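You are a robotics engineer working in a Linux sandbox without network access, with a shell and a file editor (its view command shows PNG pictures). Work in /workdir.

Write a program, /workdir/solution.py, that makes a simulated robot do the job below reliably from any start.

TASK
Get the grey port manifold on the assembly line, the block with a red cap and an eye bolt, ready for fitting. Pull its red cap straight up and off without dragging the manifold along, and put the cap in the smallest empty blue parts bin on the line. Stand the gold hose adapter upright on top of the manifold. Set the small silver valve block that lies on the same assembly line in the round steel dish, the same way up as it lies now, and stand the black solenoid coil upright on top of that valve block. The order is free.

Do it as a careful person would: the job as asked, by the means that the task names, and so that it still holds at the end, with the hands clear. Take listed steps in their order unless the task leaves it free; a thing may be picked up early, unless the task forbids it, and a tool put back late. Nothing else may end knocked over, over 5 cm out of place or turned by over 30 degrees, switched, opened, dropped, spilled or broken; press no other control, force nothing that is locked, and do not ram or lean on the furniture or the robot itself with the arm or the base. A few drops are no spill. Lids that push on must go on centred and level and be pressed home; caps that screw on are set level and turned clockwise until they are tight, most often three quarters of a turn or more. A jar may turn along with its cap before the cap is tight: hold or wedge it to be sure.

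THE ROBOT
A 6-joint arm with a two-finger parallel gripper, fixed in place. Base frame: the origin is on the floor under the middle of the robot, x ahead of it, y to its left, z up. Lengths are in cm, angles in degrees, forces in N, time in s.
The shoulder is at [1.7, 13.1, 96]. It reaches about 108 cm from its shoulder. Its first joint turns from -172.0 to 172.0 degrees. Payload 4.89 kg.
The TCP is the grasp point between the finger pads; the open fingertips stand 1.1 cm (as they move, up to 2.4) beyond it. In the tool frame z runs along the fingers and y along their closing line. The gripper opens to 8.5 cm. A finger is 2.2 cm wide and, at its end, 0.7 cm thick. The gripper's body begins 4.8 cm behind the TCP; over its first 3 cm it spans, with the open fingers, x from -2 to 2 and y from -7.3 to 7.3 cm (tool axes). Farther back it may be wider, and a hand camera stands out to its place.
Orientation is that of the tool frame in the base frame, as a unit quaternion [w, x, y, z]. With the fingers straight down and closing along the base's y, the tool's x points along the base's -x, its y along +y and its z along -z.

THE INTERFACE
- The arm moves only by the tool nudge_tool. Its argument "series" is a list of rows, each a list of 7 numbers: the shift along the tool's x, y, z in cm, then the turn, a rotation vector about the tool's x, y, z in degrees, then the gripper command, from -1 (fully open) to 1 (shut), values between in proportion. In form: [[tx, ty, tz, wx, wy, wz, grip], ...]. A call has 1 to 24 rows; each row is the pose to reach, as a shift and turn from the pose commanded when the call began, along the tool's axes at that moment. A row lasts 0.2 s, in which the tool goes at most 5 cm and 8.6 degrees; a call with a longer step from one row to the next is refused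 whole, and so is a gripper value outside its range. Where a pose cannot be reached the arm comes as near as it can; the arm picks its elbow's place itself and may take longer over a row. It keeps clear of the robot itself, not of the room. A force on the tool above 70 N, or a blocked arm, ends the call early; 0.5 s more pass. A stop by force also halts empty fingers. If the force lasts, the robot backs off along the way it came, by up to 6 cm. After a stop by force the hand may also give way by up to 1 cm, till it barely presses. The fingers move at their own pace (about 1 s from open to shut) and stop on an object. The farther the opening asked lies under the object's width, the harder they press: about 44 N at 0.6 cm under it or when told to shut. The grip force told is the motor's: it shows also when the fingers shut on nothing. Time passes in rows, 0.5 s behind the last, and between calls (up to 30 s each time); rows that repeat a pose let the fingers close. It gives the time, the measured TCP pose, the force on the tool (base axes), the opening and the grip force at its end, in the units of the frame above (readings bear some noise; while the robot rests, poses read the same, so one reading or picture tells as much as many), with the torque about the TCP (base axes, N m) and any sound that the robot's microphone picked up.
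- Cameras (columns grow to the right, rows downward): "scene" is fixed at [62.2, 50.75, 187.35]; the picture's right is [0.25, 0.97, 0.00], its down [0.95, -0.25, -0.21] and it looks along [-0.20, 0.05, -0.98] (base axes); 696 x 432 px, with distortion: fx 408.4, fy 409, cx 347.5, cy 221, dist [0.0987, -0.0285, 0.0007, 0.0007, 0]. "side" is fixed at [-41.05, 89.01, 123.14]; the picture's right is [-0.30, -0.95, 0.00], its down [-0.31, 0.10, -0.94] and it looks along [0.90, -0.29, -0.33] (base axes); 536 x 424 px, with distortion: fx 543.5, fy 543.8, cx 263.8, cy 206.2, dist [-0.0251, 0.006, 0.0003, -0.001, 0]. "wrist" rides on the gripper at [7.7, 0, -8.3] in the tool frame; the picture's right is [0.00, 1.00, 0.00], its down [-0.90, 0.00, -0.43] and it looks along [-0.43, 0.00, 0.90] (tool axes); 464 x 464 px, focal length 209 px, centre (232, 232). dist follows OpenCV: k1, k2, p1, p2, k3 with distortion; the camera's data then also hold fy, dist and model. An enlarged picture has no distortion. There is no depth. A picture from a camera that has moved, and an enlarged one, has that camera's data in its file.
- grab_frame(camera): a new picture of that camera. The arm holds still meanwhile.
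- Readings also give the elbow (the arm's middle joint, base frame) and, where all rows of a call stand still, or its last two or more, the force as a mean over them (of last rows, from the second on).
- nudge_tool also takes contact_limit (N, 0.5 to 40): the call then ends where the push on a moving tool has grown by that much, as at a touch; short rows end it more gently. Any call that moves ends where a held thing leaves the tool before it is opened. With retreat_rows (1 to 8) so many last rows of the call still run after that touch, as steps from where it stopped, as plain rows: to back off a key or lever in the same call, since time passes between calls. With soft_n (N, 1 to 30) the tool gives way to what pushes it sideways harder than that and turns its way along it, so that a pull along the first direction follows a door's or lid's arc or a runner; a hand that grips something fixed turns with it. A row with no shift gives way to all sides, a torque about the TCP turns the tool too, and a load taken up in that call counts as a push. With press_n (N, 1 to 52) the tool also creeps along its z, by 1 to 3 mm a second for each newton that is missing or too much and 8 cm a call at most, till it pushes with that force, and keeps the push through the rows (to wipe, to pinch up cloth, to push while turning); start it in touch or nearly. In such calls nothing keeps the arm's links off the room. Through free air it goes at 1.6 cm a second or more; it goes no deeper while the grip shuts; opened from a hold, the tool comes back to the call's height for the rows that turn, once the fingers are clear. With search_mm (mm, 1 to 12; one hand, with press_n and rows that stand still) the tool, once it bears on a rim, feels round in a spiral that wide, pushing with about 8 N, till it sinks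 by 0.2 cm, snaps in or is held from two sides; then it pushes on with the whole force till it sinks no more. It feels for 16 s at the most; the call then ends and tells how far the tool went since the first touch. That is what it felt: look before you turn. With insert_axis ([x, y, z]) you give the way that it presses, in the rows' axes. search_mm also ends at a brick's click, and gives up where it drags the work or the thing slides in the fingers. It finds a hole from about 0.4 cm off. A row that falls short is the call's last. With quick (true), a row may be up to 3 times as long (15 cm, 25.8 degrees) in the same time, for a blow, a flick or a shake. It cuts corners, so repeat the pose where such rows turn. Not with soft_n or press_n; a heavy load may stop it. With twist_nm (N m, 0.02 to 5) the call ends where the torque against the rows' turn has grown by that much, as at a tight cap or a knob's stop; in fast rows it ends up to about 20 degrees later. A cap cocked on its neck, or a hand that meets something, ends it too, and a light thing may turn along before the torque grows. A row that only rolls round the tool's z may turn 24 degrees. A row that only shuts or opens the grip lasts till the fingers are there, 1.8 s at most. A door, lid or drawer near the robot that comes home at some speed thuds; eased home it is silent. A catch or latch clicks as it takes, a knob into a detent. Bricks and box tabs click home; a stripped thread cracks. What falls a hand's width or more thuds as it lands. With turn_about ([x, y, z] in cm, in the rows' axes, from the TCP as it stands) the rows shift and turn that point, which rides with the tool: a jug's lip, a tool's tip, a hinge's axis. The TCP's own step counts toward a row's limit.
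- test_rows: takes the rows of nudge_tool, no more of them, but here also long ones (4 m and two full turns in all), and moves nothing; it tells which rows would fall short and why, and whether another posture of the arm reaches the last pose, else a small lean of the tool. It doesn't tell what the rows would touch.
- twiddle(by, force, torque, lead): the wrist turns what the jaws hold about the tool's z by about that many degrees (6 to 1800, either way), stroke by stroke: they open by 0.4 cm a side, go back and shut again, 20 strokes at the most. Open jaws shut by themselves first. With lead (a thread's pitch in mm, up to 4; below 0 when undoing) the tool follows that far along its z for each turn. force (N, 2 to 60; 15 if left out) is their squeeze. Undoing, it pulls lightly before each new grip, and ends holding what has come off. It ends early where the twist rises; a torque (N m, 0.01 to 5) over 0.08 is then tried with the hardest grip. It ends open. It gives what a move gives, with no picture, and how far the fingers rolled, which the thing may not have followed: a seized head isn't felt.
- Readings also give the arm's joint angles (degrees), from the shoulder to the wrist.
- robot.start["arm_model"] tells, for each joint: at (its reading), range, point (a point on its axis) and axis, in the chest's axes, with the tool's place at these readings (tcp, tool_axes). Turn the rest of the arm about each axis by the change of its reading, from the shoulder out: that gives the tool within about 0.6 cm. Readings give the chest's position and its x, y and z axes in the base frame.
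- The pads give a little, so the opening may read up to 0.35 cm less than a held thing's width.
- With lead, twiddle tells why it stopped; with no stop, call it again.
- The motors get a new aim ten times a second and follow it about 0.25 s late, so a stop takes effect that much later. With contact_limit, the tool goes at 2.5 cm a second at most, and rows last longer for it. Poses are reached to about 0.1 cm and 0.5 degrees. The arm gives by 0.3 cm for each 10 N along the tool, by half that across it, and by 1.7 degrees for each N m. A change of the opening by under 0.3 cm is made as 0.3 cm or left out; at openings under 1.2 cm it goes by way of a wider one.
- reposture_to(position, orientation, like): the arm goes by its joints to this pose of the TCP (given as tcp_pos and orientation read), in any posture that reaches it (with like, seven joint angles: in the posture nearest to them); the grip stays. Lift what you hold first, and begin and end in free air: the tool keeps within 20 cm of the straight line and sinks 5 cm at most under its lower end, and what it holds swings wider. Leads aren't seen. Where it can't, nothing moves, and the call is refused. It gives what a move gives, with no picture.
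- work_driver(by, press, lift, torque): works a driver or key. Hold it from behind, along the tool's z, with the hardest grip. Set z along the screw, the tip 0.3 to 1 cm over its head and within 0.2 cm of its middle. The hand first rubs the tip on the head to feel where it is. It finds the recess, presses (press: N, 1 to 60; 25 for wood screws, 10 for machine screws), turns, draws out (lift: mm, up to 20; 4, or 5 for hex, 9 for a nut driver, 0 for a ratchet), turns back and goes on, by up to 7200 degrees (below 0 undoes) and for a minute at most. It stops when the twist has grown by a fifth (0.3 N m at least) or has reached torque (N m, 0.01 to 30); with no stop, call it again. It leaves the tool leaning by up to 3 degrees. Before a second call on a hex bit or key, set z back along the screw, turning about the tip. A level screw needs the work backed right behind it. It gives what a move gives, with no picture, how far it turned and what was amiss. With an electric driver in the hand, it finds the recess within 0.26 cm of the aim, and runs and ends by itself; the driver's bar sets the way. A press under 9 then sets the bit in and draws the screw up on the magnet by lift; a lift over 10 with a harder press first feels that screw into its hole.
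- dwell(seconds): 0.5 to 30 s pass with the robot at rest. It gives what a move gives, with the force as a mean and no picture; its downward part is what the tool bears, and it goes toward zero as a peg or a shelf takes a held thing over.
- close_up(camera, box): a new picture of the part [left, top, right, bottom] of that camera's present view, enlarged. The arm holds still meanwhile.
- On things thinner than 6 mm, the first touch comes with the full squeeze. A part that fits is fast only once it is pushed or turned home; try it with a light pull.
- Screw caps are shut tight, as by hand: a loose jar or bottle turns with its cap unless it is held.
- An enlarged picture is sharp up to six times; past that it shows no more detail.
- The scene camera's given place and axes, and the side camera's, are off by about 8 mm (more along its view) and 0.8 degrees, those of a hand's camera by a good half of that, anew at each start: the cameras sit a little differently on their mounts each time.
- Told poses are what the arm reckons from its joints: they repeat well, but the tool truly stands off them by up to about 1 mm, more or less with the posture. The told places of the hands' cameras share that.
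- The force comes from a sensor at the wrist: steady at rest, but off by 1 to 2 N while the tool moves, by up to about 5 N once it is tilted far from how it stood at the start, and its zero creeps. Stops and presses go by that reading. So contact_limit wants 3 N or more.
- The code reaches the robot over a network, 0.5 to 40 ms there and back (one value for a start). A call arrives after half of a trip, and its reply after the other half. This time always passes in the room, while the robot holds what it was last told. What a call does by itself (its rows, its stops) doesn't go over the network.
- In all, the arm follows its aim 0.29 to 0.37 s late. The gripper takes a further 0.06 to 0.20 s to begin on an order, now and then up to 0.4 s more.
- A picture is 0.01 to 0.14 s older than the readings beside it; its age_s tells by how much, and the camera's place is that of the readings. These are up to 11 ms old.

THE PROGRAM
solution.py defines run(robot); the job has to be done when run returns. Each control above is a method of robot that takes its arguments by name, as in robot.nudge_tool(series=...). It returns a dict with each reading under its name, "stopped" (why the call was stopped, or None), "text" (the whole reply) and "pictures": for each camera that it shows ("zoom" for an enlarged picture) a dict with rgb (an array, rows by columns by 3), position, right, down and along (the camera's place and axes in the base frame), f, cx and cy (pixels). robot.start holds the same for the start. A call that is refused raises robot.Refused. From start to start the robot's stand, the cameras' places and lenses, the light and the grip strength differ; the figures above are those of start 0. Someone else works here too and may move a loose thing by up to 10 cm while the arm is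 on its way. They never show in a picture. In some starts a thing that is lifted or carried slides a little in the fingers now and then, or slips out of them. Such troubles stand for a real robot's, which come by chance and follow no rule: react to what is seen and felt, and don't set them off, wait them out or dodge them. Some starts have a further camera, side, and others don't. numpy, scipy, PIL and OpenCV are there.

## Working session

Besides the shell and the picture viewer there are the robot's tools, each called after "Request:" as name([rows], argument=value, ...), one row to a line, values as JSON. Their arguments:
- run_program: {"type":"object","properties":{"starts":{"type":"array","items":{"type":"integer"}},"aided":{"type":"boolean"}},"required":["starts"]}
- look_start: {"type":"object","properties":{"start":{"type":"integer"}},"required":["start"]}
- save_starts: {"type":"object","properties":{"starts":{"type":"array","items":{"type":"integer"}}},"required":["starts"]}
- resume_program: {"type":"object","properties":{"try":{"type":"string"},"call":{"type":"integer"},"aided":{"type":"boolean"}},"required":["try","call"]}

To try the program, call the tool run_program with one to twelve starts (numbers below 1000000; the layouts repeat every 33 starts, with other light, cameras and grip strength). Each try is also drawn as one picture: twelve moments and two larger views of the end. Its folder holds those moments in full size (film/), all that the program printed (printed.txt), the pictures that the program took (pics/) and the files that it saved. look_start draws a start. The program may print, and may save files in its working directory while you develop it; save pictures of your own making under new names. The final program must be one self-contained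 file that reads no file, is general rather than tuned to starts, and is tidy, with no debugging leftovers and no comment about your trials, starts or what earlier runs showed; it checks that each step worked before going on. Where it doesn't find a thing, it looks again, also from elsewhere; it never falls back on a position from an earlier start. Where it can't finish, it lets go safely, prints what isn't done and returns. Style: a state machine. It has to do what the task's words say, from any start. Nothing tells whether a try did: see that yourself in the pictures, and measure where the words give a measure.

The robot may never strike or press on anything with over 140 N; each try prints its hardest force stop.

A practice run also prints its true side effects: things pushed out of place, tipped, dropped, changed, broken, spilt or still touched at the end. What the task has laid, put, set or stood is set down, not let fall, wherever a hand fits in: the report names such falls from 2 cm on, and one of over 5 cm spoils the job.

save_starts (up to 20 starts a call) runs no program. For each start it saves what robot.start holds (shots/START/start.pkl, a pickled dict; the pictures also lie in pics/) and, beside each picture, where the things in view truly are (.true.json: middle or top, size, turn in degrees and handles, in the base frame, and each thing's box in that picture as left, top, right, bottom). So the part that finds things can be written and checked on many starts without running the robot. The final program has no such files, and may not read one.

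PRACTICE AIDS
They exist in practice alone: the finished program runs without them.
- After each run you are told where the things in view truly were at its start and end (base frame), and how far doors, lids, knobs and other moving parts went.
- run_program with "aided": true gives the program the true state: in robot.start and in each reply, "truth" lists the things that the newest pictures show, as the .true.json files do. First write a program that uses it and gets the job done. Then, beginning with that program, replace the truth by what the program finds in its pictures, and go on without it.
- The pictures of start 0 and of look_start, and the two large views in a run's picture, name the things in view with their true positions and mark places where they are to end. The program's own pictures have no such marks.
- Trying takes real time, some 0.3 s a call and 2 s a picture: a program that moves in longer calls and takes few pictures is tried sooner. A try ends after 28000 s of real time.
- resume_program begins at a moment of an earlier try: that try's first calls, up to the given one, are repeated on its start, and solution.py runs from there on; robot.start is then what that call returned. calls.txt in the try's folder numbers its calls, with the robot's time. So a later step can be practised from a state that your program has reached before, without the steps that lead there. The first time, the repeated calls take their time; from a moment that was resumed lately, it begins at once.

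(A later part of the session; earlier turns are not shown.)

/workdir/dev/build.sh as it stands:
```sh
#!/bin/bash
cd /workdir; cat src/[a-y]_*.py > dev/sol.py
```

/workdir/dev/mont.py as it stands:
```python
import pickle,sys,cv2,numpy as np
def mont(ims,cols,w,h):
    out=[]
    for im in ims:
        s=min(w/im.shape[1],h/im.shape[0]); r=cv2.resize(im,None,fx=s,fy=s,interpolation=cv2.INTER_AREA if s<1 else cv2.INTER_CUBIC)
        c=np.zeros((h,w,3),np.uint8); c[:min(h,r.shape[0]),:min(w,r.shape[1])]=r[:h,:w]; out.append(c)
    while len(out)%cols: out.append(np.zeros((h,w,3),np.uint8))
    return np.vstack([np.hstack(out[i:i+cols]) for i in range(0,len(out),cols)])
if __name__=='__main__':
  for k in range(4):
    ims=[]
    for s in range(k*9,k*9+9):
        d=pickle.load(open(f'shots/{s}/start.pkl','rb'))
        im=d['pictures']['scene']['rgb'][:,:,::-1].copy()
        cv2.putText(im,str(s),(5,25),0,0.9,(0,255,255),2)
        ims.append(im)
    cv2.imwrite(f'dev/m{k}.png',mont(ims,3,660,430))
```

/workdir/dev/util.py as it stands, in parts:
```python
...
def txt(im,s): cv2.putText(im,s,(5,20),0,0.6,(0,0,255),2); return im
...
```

Request:
run_program(starts=[62,63,64,65,66,67], aided=true)

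```text
start 62: the program ran to its end; ended at 375 s after 381 calls; force stops 0; side effects: none; picture: runs/034_start62/film.png
truly, at the start (base frame, cm): port manifold middle [62.0, 20.0, 80.8], turned 0.0 degrees; port cap middle [65.0, 20.0, 84.7], turned 0.0 degrees; parts bin middle [76.5, 40.5, 81.0], turned 0.0 degrees; hose adapter middle [56.0, 5.0, 79.9], turned 0.0 degrees; valve block middle [79.3, -21.4, 80.5], turned 20.0 degrees; steel parts dish middle [56.0, -23.0, 80.1], turned 0.0 degrees; new solenoid coil middle [58.0, -6.6, 80.6], turned 0.0 degrees; lifting eye bolt middle [58.7, 20.0, 85.6], turned 0.0 degrees; assembly line stop button middle [36.5, 6.0, 76.5], slid to 0.0 (shut 0.0, open 1.0)
truly, at the end (base frame, cm): port manifold middle [62.0, 20.0, 80.8], turned 0.0 degrees; port cap middle [75.3, 40.5, 79.4], turned 29.0 degrees; parts bin middle [76.5, 40.5, 81.0], turned 0.0 degrees; hose adapter middle [64.3, 19.9, 85.5], turned 0.0 degrees; valve block middle [54.4, -23.2, 81.9], turned 16.0 degrees; steel parts dish middle [54.7, -23.1, 80.1], turned -7.0 degrees; new solenoid coil middle [53.7, -23.6, 87.0], turned -74.0 degrees; ring spanner middle [73.7, -18.4, 78.5], turned 80.0 degrees; ball bearing middle [77.3, -3.4, 78.9], turned 0.0 degrees; pump body middle [91.8, -20.0, 90.7], turned -90.0 degrees
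truly, parts that move: assembly line stop button slides from 0 (shut) to 10 (open) mm: 0 at the start, 0 to 0 on the way, 0 at the end
Setback in CARRY: it slipped out of the fingers.
Setback in CARRY: it slipped out of the fingers.
All done.

start 63: the program ran to its end; ended at 427 s after 408 calls; force stops 0; side effects: none; picture: runs/034_start63/film.png
truly, at the start (base frame, cm): port manifold middle [62.0, 20.0, 80.8], turned 0.0 degrees; port cap middle [65.0, 20.0, 84.7], turned 0.0 degrees; parts bin middle [76.5, 40.5, 81.0], turned 0.0 degrees; hose adapter middle [56.0, 5.0, 79.9], turned 0.0 degrees; valve block middle [79.3, -21.4, 80.5], turned 20.0 degrees; steel parts dish middle [56.0, -23.0, 80.1], turned 0.0 degrees; new solenoid coil middle [58.0, -6.6, 80.6], turned 0.0 degrees; assembly line stop button middle [36.5, 6.0, 76.5], slid to 0.0 (shut 0.0, open 1.0); ring spanner middle [71.8, -17.5, 78.5], turned 70.0 degrees
truly, at the end (base frame, cm): port manifold middle [62.0, 20.0, 80.8], turned 0.0 degrees; port cap middle [76.4, 40.5, 79.4], turned -15.0 degrees; parts bin middle [76.5, 40.5, 81.0], turned 0.0 degrees; hose adapter middle [64.4, 19.9, 85.5], turned 0.0 degrees; valve block middle [56.0, -23.2, 81.9], turned 15.0 degrees; steel parts dish middle [56.0, -23.0, 80.1], turned 0.0 degrees; new solenoid coil middle [56.5, -23.1, 87.0], turned 108.0 degrees; ring spanner middle [72.8, -17.8, 78.5], turned 75.0 degrees; ball bearing middle [77.3, -3.4, 78.9], turned 0.0 degrees
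truly, parts that move: assembly line stop button slides from 0 (shut) to 10 (open) mm: 0 at the start, 0 to 0 on the way, 0 at the end
Setback in CARRY: it slipped out of the fingers.
Setback in CARRY: it slipped out of the fingers.
All done.

start 64: the program ran to its end; ended at 453 s after 433 calls; force stops 0; side effects: none; picture: runs/034_start64/film.png
truly, at the start (base frame, cm): port manifold middle [62.0, 20.0, 80.8], turned 0.0 degrees; port cap middle [65.0, 20.0, 84.7], turned 0.0 degrees; parts bin middle [76.5, 40.5, 81.0], turned 0.0 degrees; hose adapter middle [56.0, 5.0, 79.9], turned 0.0 degrees; valve block middle [79.3, -21.4, 80.5], turned 20.0 degrees; steel parts dish middle [56.0, -23.0, 80.1], turned 0.0 degrees; new solenoid coil middle [58.0, -6.6, 80.6], turned 0.0 degrees; lifting eye bolt middle [58.7, 20.0, 85.6], turned 0.0 degrees; assembly line stop button middle [36.5, 6.0, 76.5], slid to 0.0 (shut 0.0, open 1.0); ball bearing middle [77.3, -3.4, 78.9], turned 0.0 degrees; pump body middle [91.0, 12.1, 90.7], turned -93.0 degrees; ring spanner middle [71.8, -17.5, 78.5], turned 70.0 degrees
truly, at the end (base frame, cm): port manifold middle [62.0, 20.0, 80.8], turned 0.0 degrees; port cap middle [75.2, 40.5, 79.4], turned 29.0 degrees; parts bin middle [76.5, 40.5, 81.0], turned 0.0 degrees; hose adapter middle [64.4, 20.0, 85.5], turned 6.0 degrees; valve block middle [56.1, -22.9, 81.9], turned 15.0 degrees; steel parts dish middle [56.0, -23.0, 80.1], turned 0.0 degrees; new solenoid coil middle [56.1, -23.5, 87.0], turned 15.0 degrees; ring spanner middle [71.8, -17.5, 78.5], turned 70.0 degrees; ball bearing middle [77.3, -3.4, 78.9], turned 0.0 degrees
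truly, parts that move: assembly line stop button slides from 0 (shut) to 10 (open) mm: 0 at the start, 0 to 0 on the way, 0 at the end
Setback in CARRY: it slipped out of the fingers.
Setback in CARRY: it slipped out of the fingers.
Setback in LIFT: the solenoid coil slid in the fingers.
All done.

start 65: the program ran to its end; ended at 443 s after 439 calls; force stops 0; side effects: none; picture: runs/034_start65/film.png
truly, at the start (base frame, cm): port manifold middle [62.0, 20.0, 80.8], turned 0.0 degrees; port cap middle [65.0, 20.0, 84.7], turned 0.0 degrees; parts bin middle [76.5, 40.5, 81.0], turned 0.0 degrees; hose adapter middle [56.0, 5.0, 79.9], turned 0.0 degrees; valve block middle [79.3, -21.4, 80.5], turned 20.0 degrees; steel parts dish middle [56.0, -23.0, 80.1], turned 0.0 degrees; new solenoid coil middle [58.0, -6.6, 80.6], turned 0.0 degrees; lifting eye bolt middle [58.7, 20.0, 85.6], turned 0.0 degrees; assembly line stop button middle [36.5, 6.0, 76.5], slid to 0.0 (shut 0.0, open 1.0)
truly, at the end (base frame, cm): port manifold middle [62.0, 20.0, 80.8], turned 0.0 degrees; port cap middle [76.4, 40.4, 79.4], turned -15.0 degrees; parts bin middle [76.5, 40.5, 81.0], turned 0.0 degrees; hose adapter middle [64.5, 20.1, 85.5], turned -161.0 degrees; valve block middle [55.4, -23.1, 81.9], turned 15.0 degrees; steel parts dish middle [55.4, -23.1, 80.1], turned 3.0 degrees; new solenoid coil middle [55.4, -23.8, 87.0], turned 15.0 degrees; ring spanner middle [73.2, -18.1, 78.5], turned 73.0 degrees; ball bearing middle [77.3, -3.4, 78.9], turned 0.0 degrees
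truly, parts that move: assembly line stop button slides from 0 (shut) to 10 (open) mm: 0 at the start, 0 to 0 on the way, 0 at the end
Setback in CARRY: it slipped out of the fingers.
Setback in CARRY: it slipped out of the fingers.
Setback in CARRY: it slipped out of the fingers.
All done.

start 66: the program ran to its end; ended at 409 s after 403 calls; force stops 0; side effects: none; picture: runs/034_start66/film.png
truly, at the start (base frame, cm): port manifold middle [33.2, 61.5, 80.8], turned 45.0 degrees; port cap middle [35.4, 63.6, 84.7], turned 45.0 degrees; parts bin middle [29.0, 86.2, 81.0], turned 45.0 degrees; hose adapter middle [39.6, 46.7, 79.9], turned 45.0 degrees; valve block middle [74.8, 44.5, 80.5], turned 65.0 degrees; steel parts dish middle [59.4, 26.9, 80.1], turned 45.0 degrees; new solenoid coil middle [49.2, 39.9, 80.6], turned 45.0 degrees; lifting eye bolt middle [30.9, 59.2, 85.6], turned 45.0 degrees
truly, at the end (base frame, cm): port manifold middle [33.2, 61.5, 80.8], turned 45.0 degrees; port cap middle [28.3, 85.6, 79.4], turned 75.0 degrees; parts bin middle [29.0, 86.2, 81.0], turned 45.0 degrees; hose adapter middle [35.0, 63.3, 85.5], turned 46.0 degrees; valve block middle [59.2, 26.4, 81.9], turned 75.0 degrees; steel parts dish middle [59.3, 26.6, 80.1], turned 45.0 degrees; new solenoid coil middle [59.7, 26.3, 87.0], turned 74.0 degrees; ring spanner middle [66.7, 41.9, 78.5], turned 115.0 degrees; ball bearing middle [60.6, 55.8, 78.9], turned 45.0 degrees
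truly, parts that move: assembly line stop button slides from 0 (shut) to 10 (open) mm: 0 at the start, 0 to 0 on the way, 0 at the end
Setback in CARRY: it slipped out of the fingers.
Setback in CARRY: it slipped out of the fingers.
All done.

start 67: the program ran to its end; ended at 561 s after 487 calls; force stops 0; side effects: none; picture: runs/034_start67/film.png
truly, at the start (base frame, cm): port manifold middle [62.0, 10.0, 80.8], turned 0.0 degrees; port cap middle [65.0, 10.0, 84.7], turned 0.0 degrees; parts bin middle [76.5, 30.5, 81.0], turned 0.0 degrees; hose adapter middle [56.0, -5.0, 79.9], turned 0.0 degrees; valve block middle [79.3, -31.4, 80.5], turned 20.0 degrees; steel parts dish middle [56.0, -33.0, 80.1], turned 0.0 degrees; new solenoid coil middle [58.0, -16.6, 80.6], turned 0.0 degrees; ring spanner middle [71.8, -27.5, 78.5], turned 70.0 degrees
truly, at the end (base frame, cm): port manifold middle [62.0, 10.0, 80.8], turned 0.0 degrees; port cap middle [76.4, 30.5, 79.4], turned -15.0 degrees; parts bin middle [76.5, 30.5, 81.0], turned 0.0 degrees; hose adapter middle [64.2, 10.0, 85.5], turned 0.0 degrees; valve block middle [56.4, -33.8, 81.9], turned 30.0 degrees; steel parts dish middle [56.5, -33.7, 80.1], turned 8.0 degrees; new solenoid coil middle [56.7, -34.2, 87.0], turned 30.0 degrees; ring spanner middle [75.2, -28.3, 78.5], turned 85.0 degrees
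truly, parts that move: assembly line stop button slides from 0 (shut) to 10 (open) mm: 0 at the start, 0 to 0 on the way, 0 at the end
Setback in CARRY: it slipped out of the fingers.
Setback in CARRY: it slipped out of the fingers.
All done.
```

```bash
cd /workdir; dev/build.sh; cp dev/sol.py solution.py; cp solution.py dev/final_v7.py; awk 'length>100' solution.py; python3 -c "import solution"; grep -c -E "truth|pickle|open\(|HOOK" solution.py; grep -h -E "^\[.* (plan_route|set_down) (solenoid|valve|hose)" runs/034_*/events.txt | sed -E 's/.*cpu=[0-9]+ //; s/tcp \[[^]]*\]//; s/ w .*//' | awk '{t=$(NF-1)+0; if (t>55||t<-20) print}' | head -8
```

```text
0
set_down hose adapter  ang [-74. -50.  -0.]
plan_route valve block  ang [ 91. -70.   1.]
```

Request:
run_program(starts=[300,301,302,303,304,305,306,307,308,309,310,311])

```text
start 300: the program ran to its end; ended at 298 s after 321 calls; force stops 0; side effects: none; picture: runs/035_start300/film.png
truly, at the start (base frame, cm): port manifold middle [33.2, 61.5, 80.8], turned 45.0 degrees; port cap middle [35.4, 63.6, 84.7], turned 45.0 degrees; parts bin middle [29.0, 86.2, 81.0], turned 45.0 degrees; hose adapter middle [39.6, 46.7, 79.9], turned 45.0 degrees; valve block middle [74.8, 44.5, 80.5], turned 65.0 degrees; steel parts dish middle [59.4, 26.9, 80.1], turned 45.0 degrees; new solenoid coil middle [49.2, 39.9, 80.6], turned 45.0 degrees; lifting eye bolt middle [30.9, 59.2, 85.6], turned 45.0 degrees
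truly, at the end (base frame, cm): port manifold middle [33.2, 61.5, 80.8], turned 45.0 degrees; port cap middle [28.1, 85.4, 79.4], turned 75.0 degrees; parts bin middle [29.0, 86.2, 81.0], turned 45.0 degrees; hose adapter middle [35.1, 63.2, 85.5], turned 45.0 degrees; valve block middle [59.4, 26.6, 81.9], turned 60.0 degrees; steel parts dish middle [59.4, 26.9, 80.1], turned 45.0 degrees; new solenoid coil middle [59.9, 26.2, 87.0], turned 60.0 degrees; ring spanner middle [66.7, 41.9, 78.5], turned 115.0 degrees; ball bearing middle [60.6, 55.8, 78.9], turned 45.0 degrees
truly, parts that move: assembly line stop button slides from 0 (shut) to 10 (open) mm: 0 at the start, 0 to 0 on the way, 0 at the end
All done.

start 301: the program ran to its end; ended at 289 s after 305 calls; force stops 0; side effects: none; picture: runs/035_start301/film.png
truly, at the start (base frame, cm): port manifold middle [62.0, 10.0, 80.8], turned 0.0 degrees; port cap middle [65.0, 10.0, 84.7], turned 0.0 degrees; parts bin middle [76.5, 30.5, 81.0], turned 0.0 degrees; hose adapter middle [56.0, -5.0, 79.9], turned 0.0 degrees; valve block middle [79.3, -31.4, 80.5], turned 20.0 degrees; steel parts dish middle [56.0, -33.0, 80.1], turned 0.0 degrees; new solenoid coil middle [58.0, -16.6, 80.6], turned 0.0 degrees; lifting eye bolt middle [58.7, 10.0, 85.6], turned 0.0 degrees
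truly, at the end (base frame, cm): port manifold middle [62.0, 10.0, 80.8], turned 0.0 degrees; port cap middle [76.4, 30.6, 79.4], turned 23.0 degrees; parts bin middle [76.5, 30.5, 81.0], turned 0.0 degrees; hose adapter middle [64.5, 10.1, 85.5], turned 0.0 degrees; valve block middle [55.8, -32.9, 81.9], turned 15.0 degrees; steel parts dish middle [56.0, -33.0, 80.1], turned 0.0 degrees; new solenoid coil middle [55.7, -33.5, 87.0], turned 15.0 degrees; ring spanner middle [71.8, -27.5, 78.5], turned 70.0 degrees; ball bearing middle [77.3, -13.4, 78.9], turned 0.0 degrees
truly, parts that move: assembly line stop button slides from 0 (shut) to 10 (open) mm: 0 at the start, 0 to 0 on the way, 0 at the end
All done.

start 302: the program ran to its end; ended at 289 s after 304 calls; force stops 0; side effects: none; picture: runs/035_start302/film.png
truly, at the start (base frame, cm): port manifold middle [62.0, 20.0, 80.8], turned 0.0 degrees; port cap middle [65.0, 20.0, 84.7], turned 0.0 degrees; parts bin middle [76.5, 40.5, 81.0], turned 0.0 degrees; hose adapter middle [56.0, 5.0, 79.9], turned 0.0 degrees; valve block middle [79.3, -21.4, 80.5], turned 20.0 degrees; steel parts dish middle [56.0, -23.0, 80.1], turned 0.0 degrees; new solenoid coil middle [58.0, -6.6, 80.6], turned 0.0 degrees; lifting eye bolt middle [58.7, 20.0, 85.6], turned 0.0 degrees; assembly line stop button middle [36.5, 6.0, 76.5], slid to 0.0 (shut 0.0, open 1.0)
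truly, at the end (base frame, cm): port manifold middle [62.0, 20.0, 80.8], turned 0.0 degrees; port cap middle [75.1, 40.5, 79.4], turned -29.0 degrees; parts bin middle [76.5, 40.5, 81.0], turned 0.0 degrees; hose adapter middle [64.3, 20.0, 85.5], turned 1.0 degrees; valve block middle [55.8, -23.0, 81.9], turned 15.0 degrees; steel parts dish middle [56.0, -23.0, 80.1], turned 0.0 degrees; new solenoid coil middle [55.9, -23.5, 87.0], turned 15.0 degrees; ring spanner middle [71.8, -17.5, 78.5], turned 70.0 degrees; ball bearing middle [77.3, -3.4, 78.9], turned 0.0 degrees
truly, parts that move: assembly line stop button slides from 0 (shut) to 10 (open) mm: 0 at the start, 0 to 0 on the way, 0 at the end
All done.

start 303: the program ran to its end; ended at 368 s after 380 calls; force stops 0; side effects: none; picture: runs/035_start303/film.png
truly, at the start (base frame, cm): port manifold middle [33.2, 61.5, 80.8], turned 45.0 degrees; port cap middle [35.4, 63.6, 84.7], turned 45.0 degrees; parts bin middle [29.0, 86.2, 81.0], turned 45.0 degrees; hose adapter middle [39.6, 46.7, 79.9], turned 45.0 degrees; valve block middle [74.8, 44.5, 80.5], turned 65.0 degrees; steel parts dish middle [59.4, 26.9, 80.1], turned 45.0 degrees; new solenoid coil middle [49.2, 39.9, 80.6], turned 45.0 degrees; lifting eye bolt middle [30.9, 59.2, 85.6], turned 45.0 degrees; assembly line stop button middle [25.1, 33.6, 76.5], slid to 0.0 (shut 0.0, open 1.0)
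truly, at the end (base frame, cm): port manifold middle [33.2, 61.5, 80.8], turned 45.0 degrees; port cap middle [28.2, 85.4, 79.4], turned 19.0 degrees; parts bin middle [29.0, 86.2, 81.0], turned 45.0 degrees; hose adapter middle [34.9, 63.2, 85.5], turned 30.0 degrees; valve block middle [59.3, 26.7, 81.9], turned 60.0 degrees; steel parts dish middle [59.4, 26.9, 80.1], turned 45.0 degrees; new solenoid coil middle [59.8, 26.4, 87.0], turned 59.0 degrees; ring spanner middle [66.7, 41.9, 78.5], turned 115.0 degrees
truly, parts that move: assembly line stop button slides from 0 (shut) to 10 (open) mm: 0 at the start, 0 to 0 on the way, 0 at the end
Setback in APPROACH: the hose adapter is no longer where it was.
Setback in CARRY: it slipped out of the fingers.
All done.

start 304: the program ran to its end; ended at 295 s after 311 calls; force stops 0; side effects: none; picture: runs/035_start304/film.png
truly, at the start (base frame, cm): port manifold middle [62.0, 10.0, 80.8], turned 0.0 degrees; port cap middle [65.0, 10.0, 84.7], turned 0.0 degrees; parts bin middle [76.5, 30.5, 81.0], turned 0.0 degrees; hose adapter middle [56.0, -5.0, 79.9], turned 0.0 degrees; valve block middle [79.3, -31.4, 80.5], turned 20.0 degrees; steel parts dish middle [56.0, -33.0, 80.1], turned 0.0 degrees; new solenoid coil middle [58.0, -16.6, 80.6], turned 0.0 degrees; ring spanner middle [71.8, -27.5, 78.5], turned 70.0 degrees
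truly, at the end (base frame, cm): port manifold middle [62.0, 10.0, 80.8], turned 0.0 degrees; port cap middle [76.5, 30.6, 79.4], turned 15.0 degrees; parts bin middle [76.5, 30.5, 81.0], turned 0.0 degrees; hose adapter middle [64.4, 10.1, 85.5], turned 1.0 degrees; valve block middle [55.7, -32.9, 81.9], turned 15.0 degrees; steel parts dish middle [56.0, -33.0, 80.1], turned 0.0 degrees; new solenoid coil middle [55.9, -33.5, 87.0], turned 15.0 degrees; ring spanner middle [71.8, -27.5, 78.5], turned 70.0 degrees
truly, parts that move: assembly line stop button slides from 0 (shut) to 10 (open) mm: 0 at the start, 0 to 0 on the way, 0 at the end
All done.

start 305: the program ran to its end; ended at 294 s after 309 calls; force stops 0; side effects: none; picture: runs/035_start305/film.png
truly, at the start (base frame, cm): port manifold middle [62.0, 20.0, 80.8], turned 0.0 degrees; port cap middle [65.0, 20.0, 84.7], turned 0.0 degrees; parts bin middle [76.5, 40.5, 81.0], turned 0.0 degrees; hose adapter middle [56.0, 5.0, 79.9], turned 0.0 degrees; valve block middle [79.3, -21.4, 80.5], turned 20.0 degrees; steel parts dish middle [56.0, -23.0, 80.1], turned 0.0 degrees; new solenoid coil middle [58.0, -6.6, 80.6], turned 0.0 degrees; lifting eye bolt middle [58.7, 20.0, 85.6], turned 0.0 degrees; assembly line stop button middle [36.5, 6.0, 76.5], slid to 0.0 (shut 0.0, open 1.0)
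truly, at the end (base frame, cm): port manifold middle [62.0, 20.0, 80.8], turned 0.0 degrees; port cap middle [75.3, 40.4, 79.4], turned -29.0 degrees; parts bin middle [76.5, 40.5, 81.0], turned 0.0 degrees; hose adapter middle [64.4, 20.0, 85.5], turned 0.0 degrees; valve block middle [56.0, -23.0, 81.9], turned 15.0 degrees; steel parts dish middle [56.0, -23.0, 80.1], turned 0.0 degrees; new solenoid coil middle [56.1, -23.7, 87.0], turned 15.0 degrees; ring spanner middle [71.8, -17.5, 78.5], turned 70.0 degrees; ball bearing middle [77.3, -3.4, 78.9], turned 0.0 degrees
truly, parts that move: assembly line stop button slides from 0 (shut) to 10 (open) mm: 0 at the start, 0 to 0 on the way, 0 at the end
All done.

start 306: the program ran to its end; ended at 279 s after 297 calls; force stops 0; side effects: none; picture: runs/035_start306/film.png
truly, at the start (base frame, cm): port manifold middle [33.2, 61.5, 80.8], turned 45.0 degrees; port cap middle [35.4, 63.6, 84.7], turned 45.0 degrees; parts bin middle [29.0, 86.2, 81.0], turned 45.0 degrees; hose adapter middle [39.6, 46.7, 79.9], turned 45.0 degrees; valve block middle [74.7, 44.5, 80.5], turned 65.0 degrees; steel parts dish middle [59.4, 26.9, 80.1], turned 45.0 degrees; new solenoid coil middle [49.2, 39.9, 80.6], turned 45.0 degrees; lifting eye bolt middle [30.9, 59.2, 85.6], turned 45.0 degrees; assembly line stop button middle [25.1, 33.6, 76.5], slid to 0.0 (shut 0.0, open 1.0)
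truly, at the end (base frame, cm): port manifold middle [33.2, 61.5, 80.8], turned 45.0 degrees; port cap middle [28.9, 86.2, 79.4], turned 18.0 degrees; parts bin middle [29.0, 86.3, 81.0], turned 45.0 degrees; hose adapter middle [34.9, 63.3, 85.5], turned 50.0 degrees; valve block middle [59.3, 26.8, 81.9], turned 60.0 degrees; steel parts dish middle [59.4, 26.9, 80.1], turned 45.0 degrees; new solenoid coil middle [59.8, 26.5, 87.0], turned 60.0 degrees; ring spanner middle [66.7, 41.9, 78.5], turned 115.0 degrees; ball bearing middle [60.6, 55.8, 78.9], turned 45.0 degrees
truly, parts that move: assembly line stop button slides from 0 (shut) to 10 (open) mm: 0 at the start, 0 to 0 on the way, 0 at the end
All done.

start 307: the program ran to its end; ended at 276 s after 302 calls; force stops 0; side effects: none; picture: runs/035_start307/film.png
truly, at the start (base frame, cm): port manifold middle [62.0, 10.0, 80.8], turned 0.0 degrees; port cap middle [65.0, 10.0, 84.7], turned 0.0 degrees; parts bin middle [76.5, 30.5, 81.0], turned 0.0 degrees; hose adapter middle [56.0, -5.0, 79.9], turned 0.0 degrees; valve block middle [79.3, -31.4, 80.5], turned 20.0 degrees; steel parts dish middle [56.0, -33.0, 80.1], turned 0.0 degrees; new solenoid coil middle [58.0, -16.6, 80.6], turned 0.0 degrees; lifting eye bolt middle [58.7, 10.0, 85.6], turned 0.0 degrees; assembly line stop button middle [36.5, -4.0, 76.5], slid to 0.0 (shut 0.0, open 1.0)
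truly, at the end (base frame, cm): port manifold middle [62.0, 10.0, 80.8], turned 0.0 degrees; port cap middle [76.4, 30.5, 79.4], turned -29.0 degrees; parts bin middle [76.5, 30.5, 81.0], turned 0.0 degrees; hose adapter middle [64.4, 9.9, 85.5], turned -3.0 degrees; valve block middle [55.9, -33.0, 81.9], turned 14.0 degrees; steel parts dish middle [56.0, -33.0, 80.1], turned 0.0 degrees; new solenoid coil middle [56.0, -33.7, 87.0], turned 14.0 degrees; ring spanner middle [71.8, -27.5, 78.5], turned 70.0 degrees; ball bearing middle [77.3, -13.4, 78.9], turned 0.0 degrees
truly, parts that move: assembly line stop button slides from 0 (shut) to 10 (open) mm: 0 at the start, 0 to 0 on the way, 0 at the end
All done.

start 308: the program ran to its end; ended at 283 s after 304 calls; force stops 0; side effects: none; picture: runs/035_start308/film.png
truly, at the start (base frame, cm): port manifold middle [62.0, 20.0, 80.8], turned 0.0 degrees; port cap middle [65.0, 20.0, 84.7], turned 0.0 degrees; parts bin middle [76.5, 40.5, 81.0], turned 0.0 degrees; hose adapter middle [56.0, 5.0, 79.9], turned 0.0 degrees; valve block middle [79.3, -21.4, 80.5], turned 20.0 degrees; steel parts dish middle [56.0, -23.0, 80.1], turned 0.0 degrees; new solenoid coil middle [58.0, -6.6, 80.6], turned 0.0 degrees; lifting eye bolt middle [58.7, 20.0, 85.6], turned 0.0 degrees; assembly line stop button middle [36.5, 6.0, 76.5], slid to 0.0 (shut 0.0, open 1.0)
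truly, at the end (base frame, cm): port manifold middle [62.0, 20.0, 80.8], turned 0.0 degrees; port cap middle [75.2, 40.4, 79.4], turned 30.0 degrees; parts bin middle [76.5, 40.5, 81.0], turned 0.0 degrees; hose adapter middle [64.4, 19.9, 85.5], turned 0.0 degrees; valve block middle [55.8, -23.2, 81.9], turned 15.0 degrees; steel parts dish middle [56.0, -23.0, 80.1], turned 0.0 degrees; new solenoid coil middle [55.8, -23.8, 87.0], turned 14.0 degrees; ring spanner middle [71.8, -17.5, 78.5], turned 70.0 degrees
truly, parts that move: assembly line stop button slides from 0 (shut) to 10 (open) mm: 0 at the start, 0 to 0 on the way, 0 at the end
All done.

start 309: the program ran to its end; ended at 282 s after 309 calls; force stops 0; side effects: none; picture: runs/035_start309/film.png
truly, at the start (base frame, cm): port manifold middle [33.2, 61.5, 80.8], turned 45.0 degrees; port cap middle [35.4, 63.6, 84.7], turned 45.0 degrees; parts bin middle [29.0, 86.2, 81.0], turned 45.0 degrees; hose adapter middle [39.6, 46.7, 79.9], turned 45.0 degrees; valve block middle [74.7, 44.5, 80.5], turned 65.0 degrees; steel parts dish middle [59.4, 26.9, 80.1], turned 45.0 degrees; new solenoid coil middle [49.2, 39.9, 80.6], turned 45.0 degrees; lifting eye bolt middle [30.9, 59.2, 85.6], turned 45.0 degrees; assembly line stop button middle [25.1, 33.6, 76.5], slid to 0.0 (shut 0.0, open 1.0)
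truly, at the end (base frame, cm): port manifold middle [33.2, 61.5, 80.8], turned 45.0 degrees; port cap middle [29.0, 86.3, 79.4], turned 75.0 degrees; parts bin middle [29.0, 86.3, 81.0], turned 45.0 degrees; hose adapter middle [34.9, 63.2, 85.5], turned 44.0 degrees; valve block middle [59.3, 26.8, 81.9], turned 60.0 degrees; steel parts dish middle [59.4, 26.9, 80.1], turned 45.0 degrees; new solenoid coil middle [59.8, 26.5, 87.0], turned 60.0 degrees; ring spanner middle [66.7, 41.9, 78.5], turned 115.0 degrees; ball bearing middle [60.6, 55.8, 78.9], turned 45.0 degrees
truly, parts that move: assembly line stop button slides from 0 (shut) to 10 (open) mm: 0 at the start, 0 to 0 on the way, 0 at the end
All done.

start 310: the program ran to its end; ended at 297 s after 324 calls; force stops 0; side effects: none; picture: runs/035_start310/film.png
truly, at the start (base frame, cm): port manifold middle [62.0, 10.0, 80.8], turned 0.0 degrees; port cap middle [65.0, 10.0, 84.7], turned 0.0 degrees; parts bin middle [76.5, 30.5, 81.0], turned 0.0 degrees; hose adapter middle [56.0, -5.0, 79.9], turned 0.0 degrees; valve block middle [79.3, -31.4, 80.5], turned 20.0 degrees; steel parts dish middle [56.0, -33.0, 80.1], turned 0.0 degrees; new solenoid coil middle [58.0, -16.6, 80.6], turned 0.0 degrees; ring spanner middle [71.8, -27.5, 78.5], turned 70.0 degrees; assembly line stop button middle [36.5, -4.0, 76.5], slid to 0.0 (shut 0.0, open 1.0); ball bearing middle [77.3, -13.4, 78.9], turned 0.0 degrees; lifting eye bolt middle [58.7, 10.0, 85.6], turned 0.0 degrees
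truly, at the end (base frame, cm): port manifold middle [62.0, 10.0, 80.8], turned 0.0 degrees; port cap middle [75.3, 30.5, 79.4], turned -29.0 degrees; parts bin middle [76.5, 30.5, 81.0], turned 0.0 degrees; hose adapter middle [64.4, 10.1, 85.5], turned 1.0 degrees; valve block middle [55.7, -32.9, 81.9], turned 15.0 degrees; steel parts dish middle [56.0, -33.0, 80.1], turned 0.0 degrees; new solenoid coil middle [55.8, -33.4, 87.0], turned 15.0 degrees; ring spanner middle [71.8, -27.5, 78.5], turned 70.0 degrees
truly, parts that move: assembly line stop button slides from 0 (shut) to 10 (open) mm: 0 at the start, 0 to 0 on the way, 0 at the end
All done.

start 311: the program ran to its end; ended at 299 s after 320 calls; force stops 0; side effects: none; picture: runs/035_start311/film.png
truly, at the start (base frame, cm): port manifold middle [62.0, 20.0, 80.8], turned 0.0 degrees; port cap middle [65.0, 20.0, 84.7], turned 0.0 degrees; parts bin middle [76.5, 40.5, 81.0], turned 0.0 degrees; hose adapter middle [56.0, 5.0, 79.9], turned 0.0 degrees; valve block middle [79.3, -21.4, 80.5], turned 20.0 degrees; steel parts dish middle [56.0, -23.0, 80.1], turned 0.0 degrees; new solenoid coil middle [58.0, -6.6, 80.6], turned 0.0 degrees; ring spanner middle [71.8, -17.5, 78.5], turned 70.0 degrees; assembly line stop button middle [36.5, 6.0, 76.5], slid to 0.0 (shut 0.0, open 1.0); ball bearing middle [77.3, -3.4, 78.9], turned 0.0 degrees
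truly, at the end (base frame, cm): port manifold middle [62.0, 20.0, 80.8], turned 0.0 degrees; port cap middle [75.2, 40.5, 79.4], turned 30.0 degrees; parts bin middle [76.5, 40.5, 81.0], turned 0.0 degrees; hose adapter middle [64.3, 20.0, 85.5], turned 0.0 degrees; valve block middle [55.8, -23.1, 81.9], turned 15.0 degrees; steel parts dish middle [56.0, -23.0, 80.1], turned 0.0 degrees; new solenoid coil middle [55.8, -23.7, 87.0], turned 15.0 degrees; ring spanner middle [71.8, -17.5, 78.5], turned 70.0 degrees
truly, parts that move: assembly line stop button slides from 0 (shut) to 10 (open) mm: 0 at the start, 0 to 0 on the way, 0 at the end
All done.
```

```bash
cd /workdir; export PYTHONPATH=/workdir/dev:$PYTHONPATH; cmp solution.py runs/035_start303/solution.py && echo same; grep dwell runs/035_start303/calls.txt; python3 - <<'E'
from util import *
import glob,os
fs=[f for f in sorted(glob.glob('runs/035_start303/pics/*.png')) if 195<=int(os.path.basename(f)[:3])<=300][::3][:11]
ims=[txt(cv2.imread(f),os.path.basename(f)[:3]) for f in fs]+[cv2.imread(sorted(glob.glob('runs/035_start303/film/*.png'))[-1])[20:420,200:600]]
cv2.imwrite('dev/a.png',mont(ims,6,220,220))
E
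```

```text
same
171 148.8 s dwell
224 207.5 s dwell
```

View /workdir/dev/a.png

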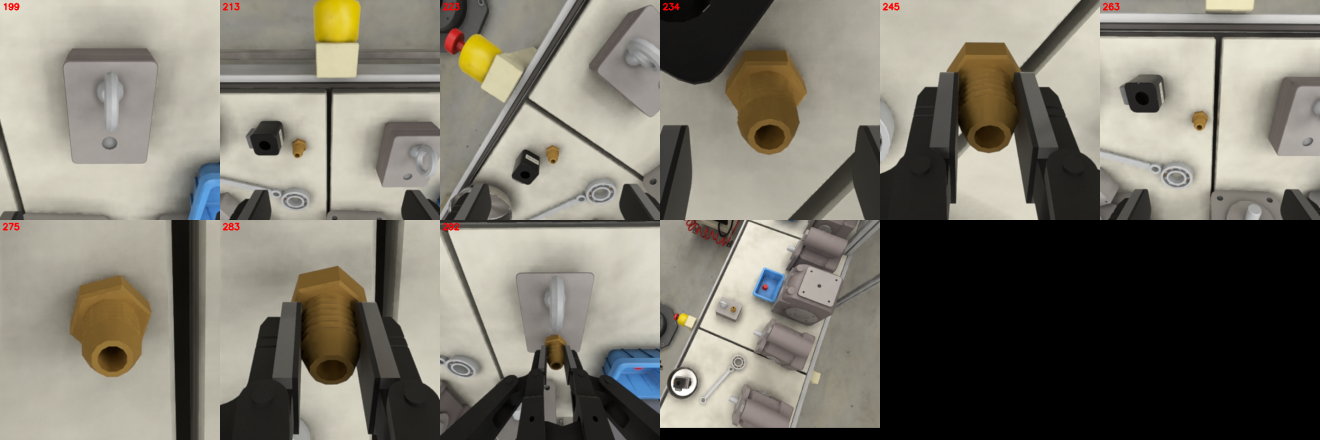

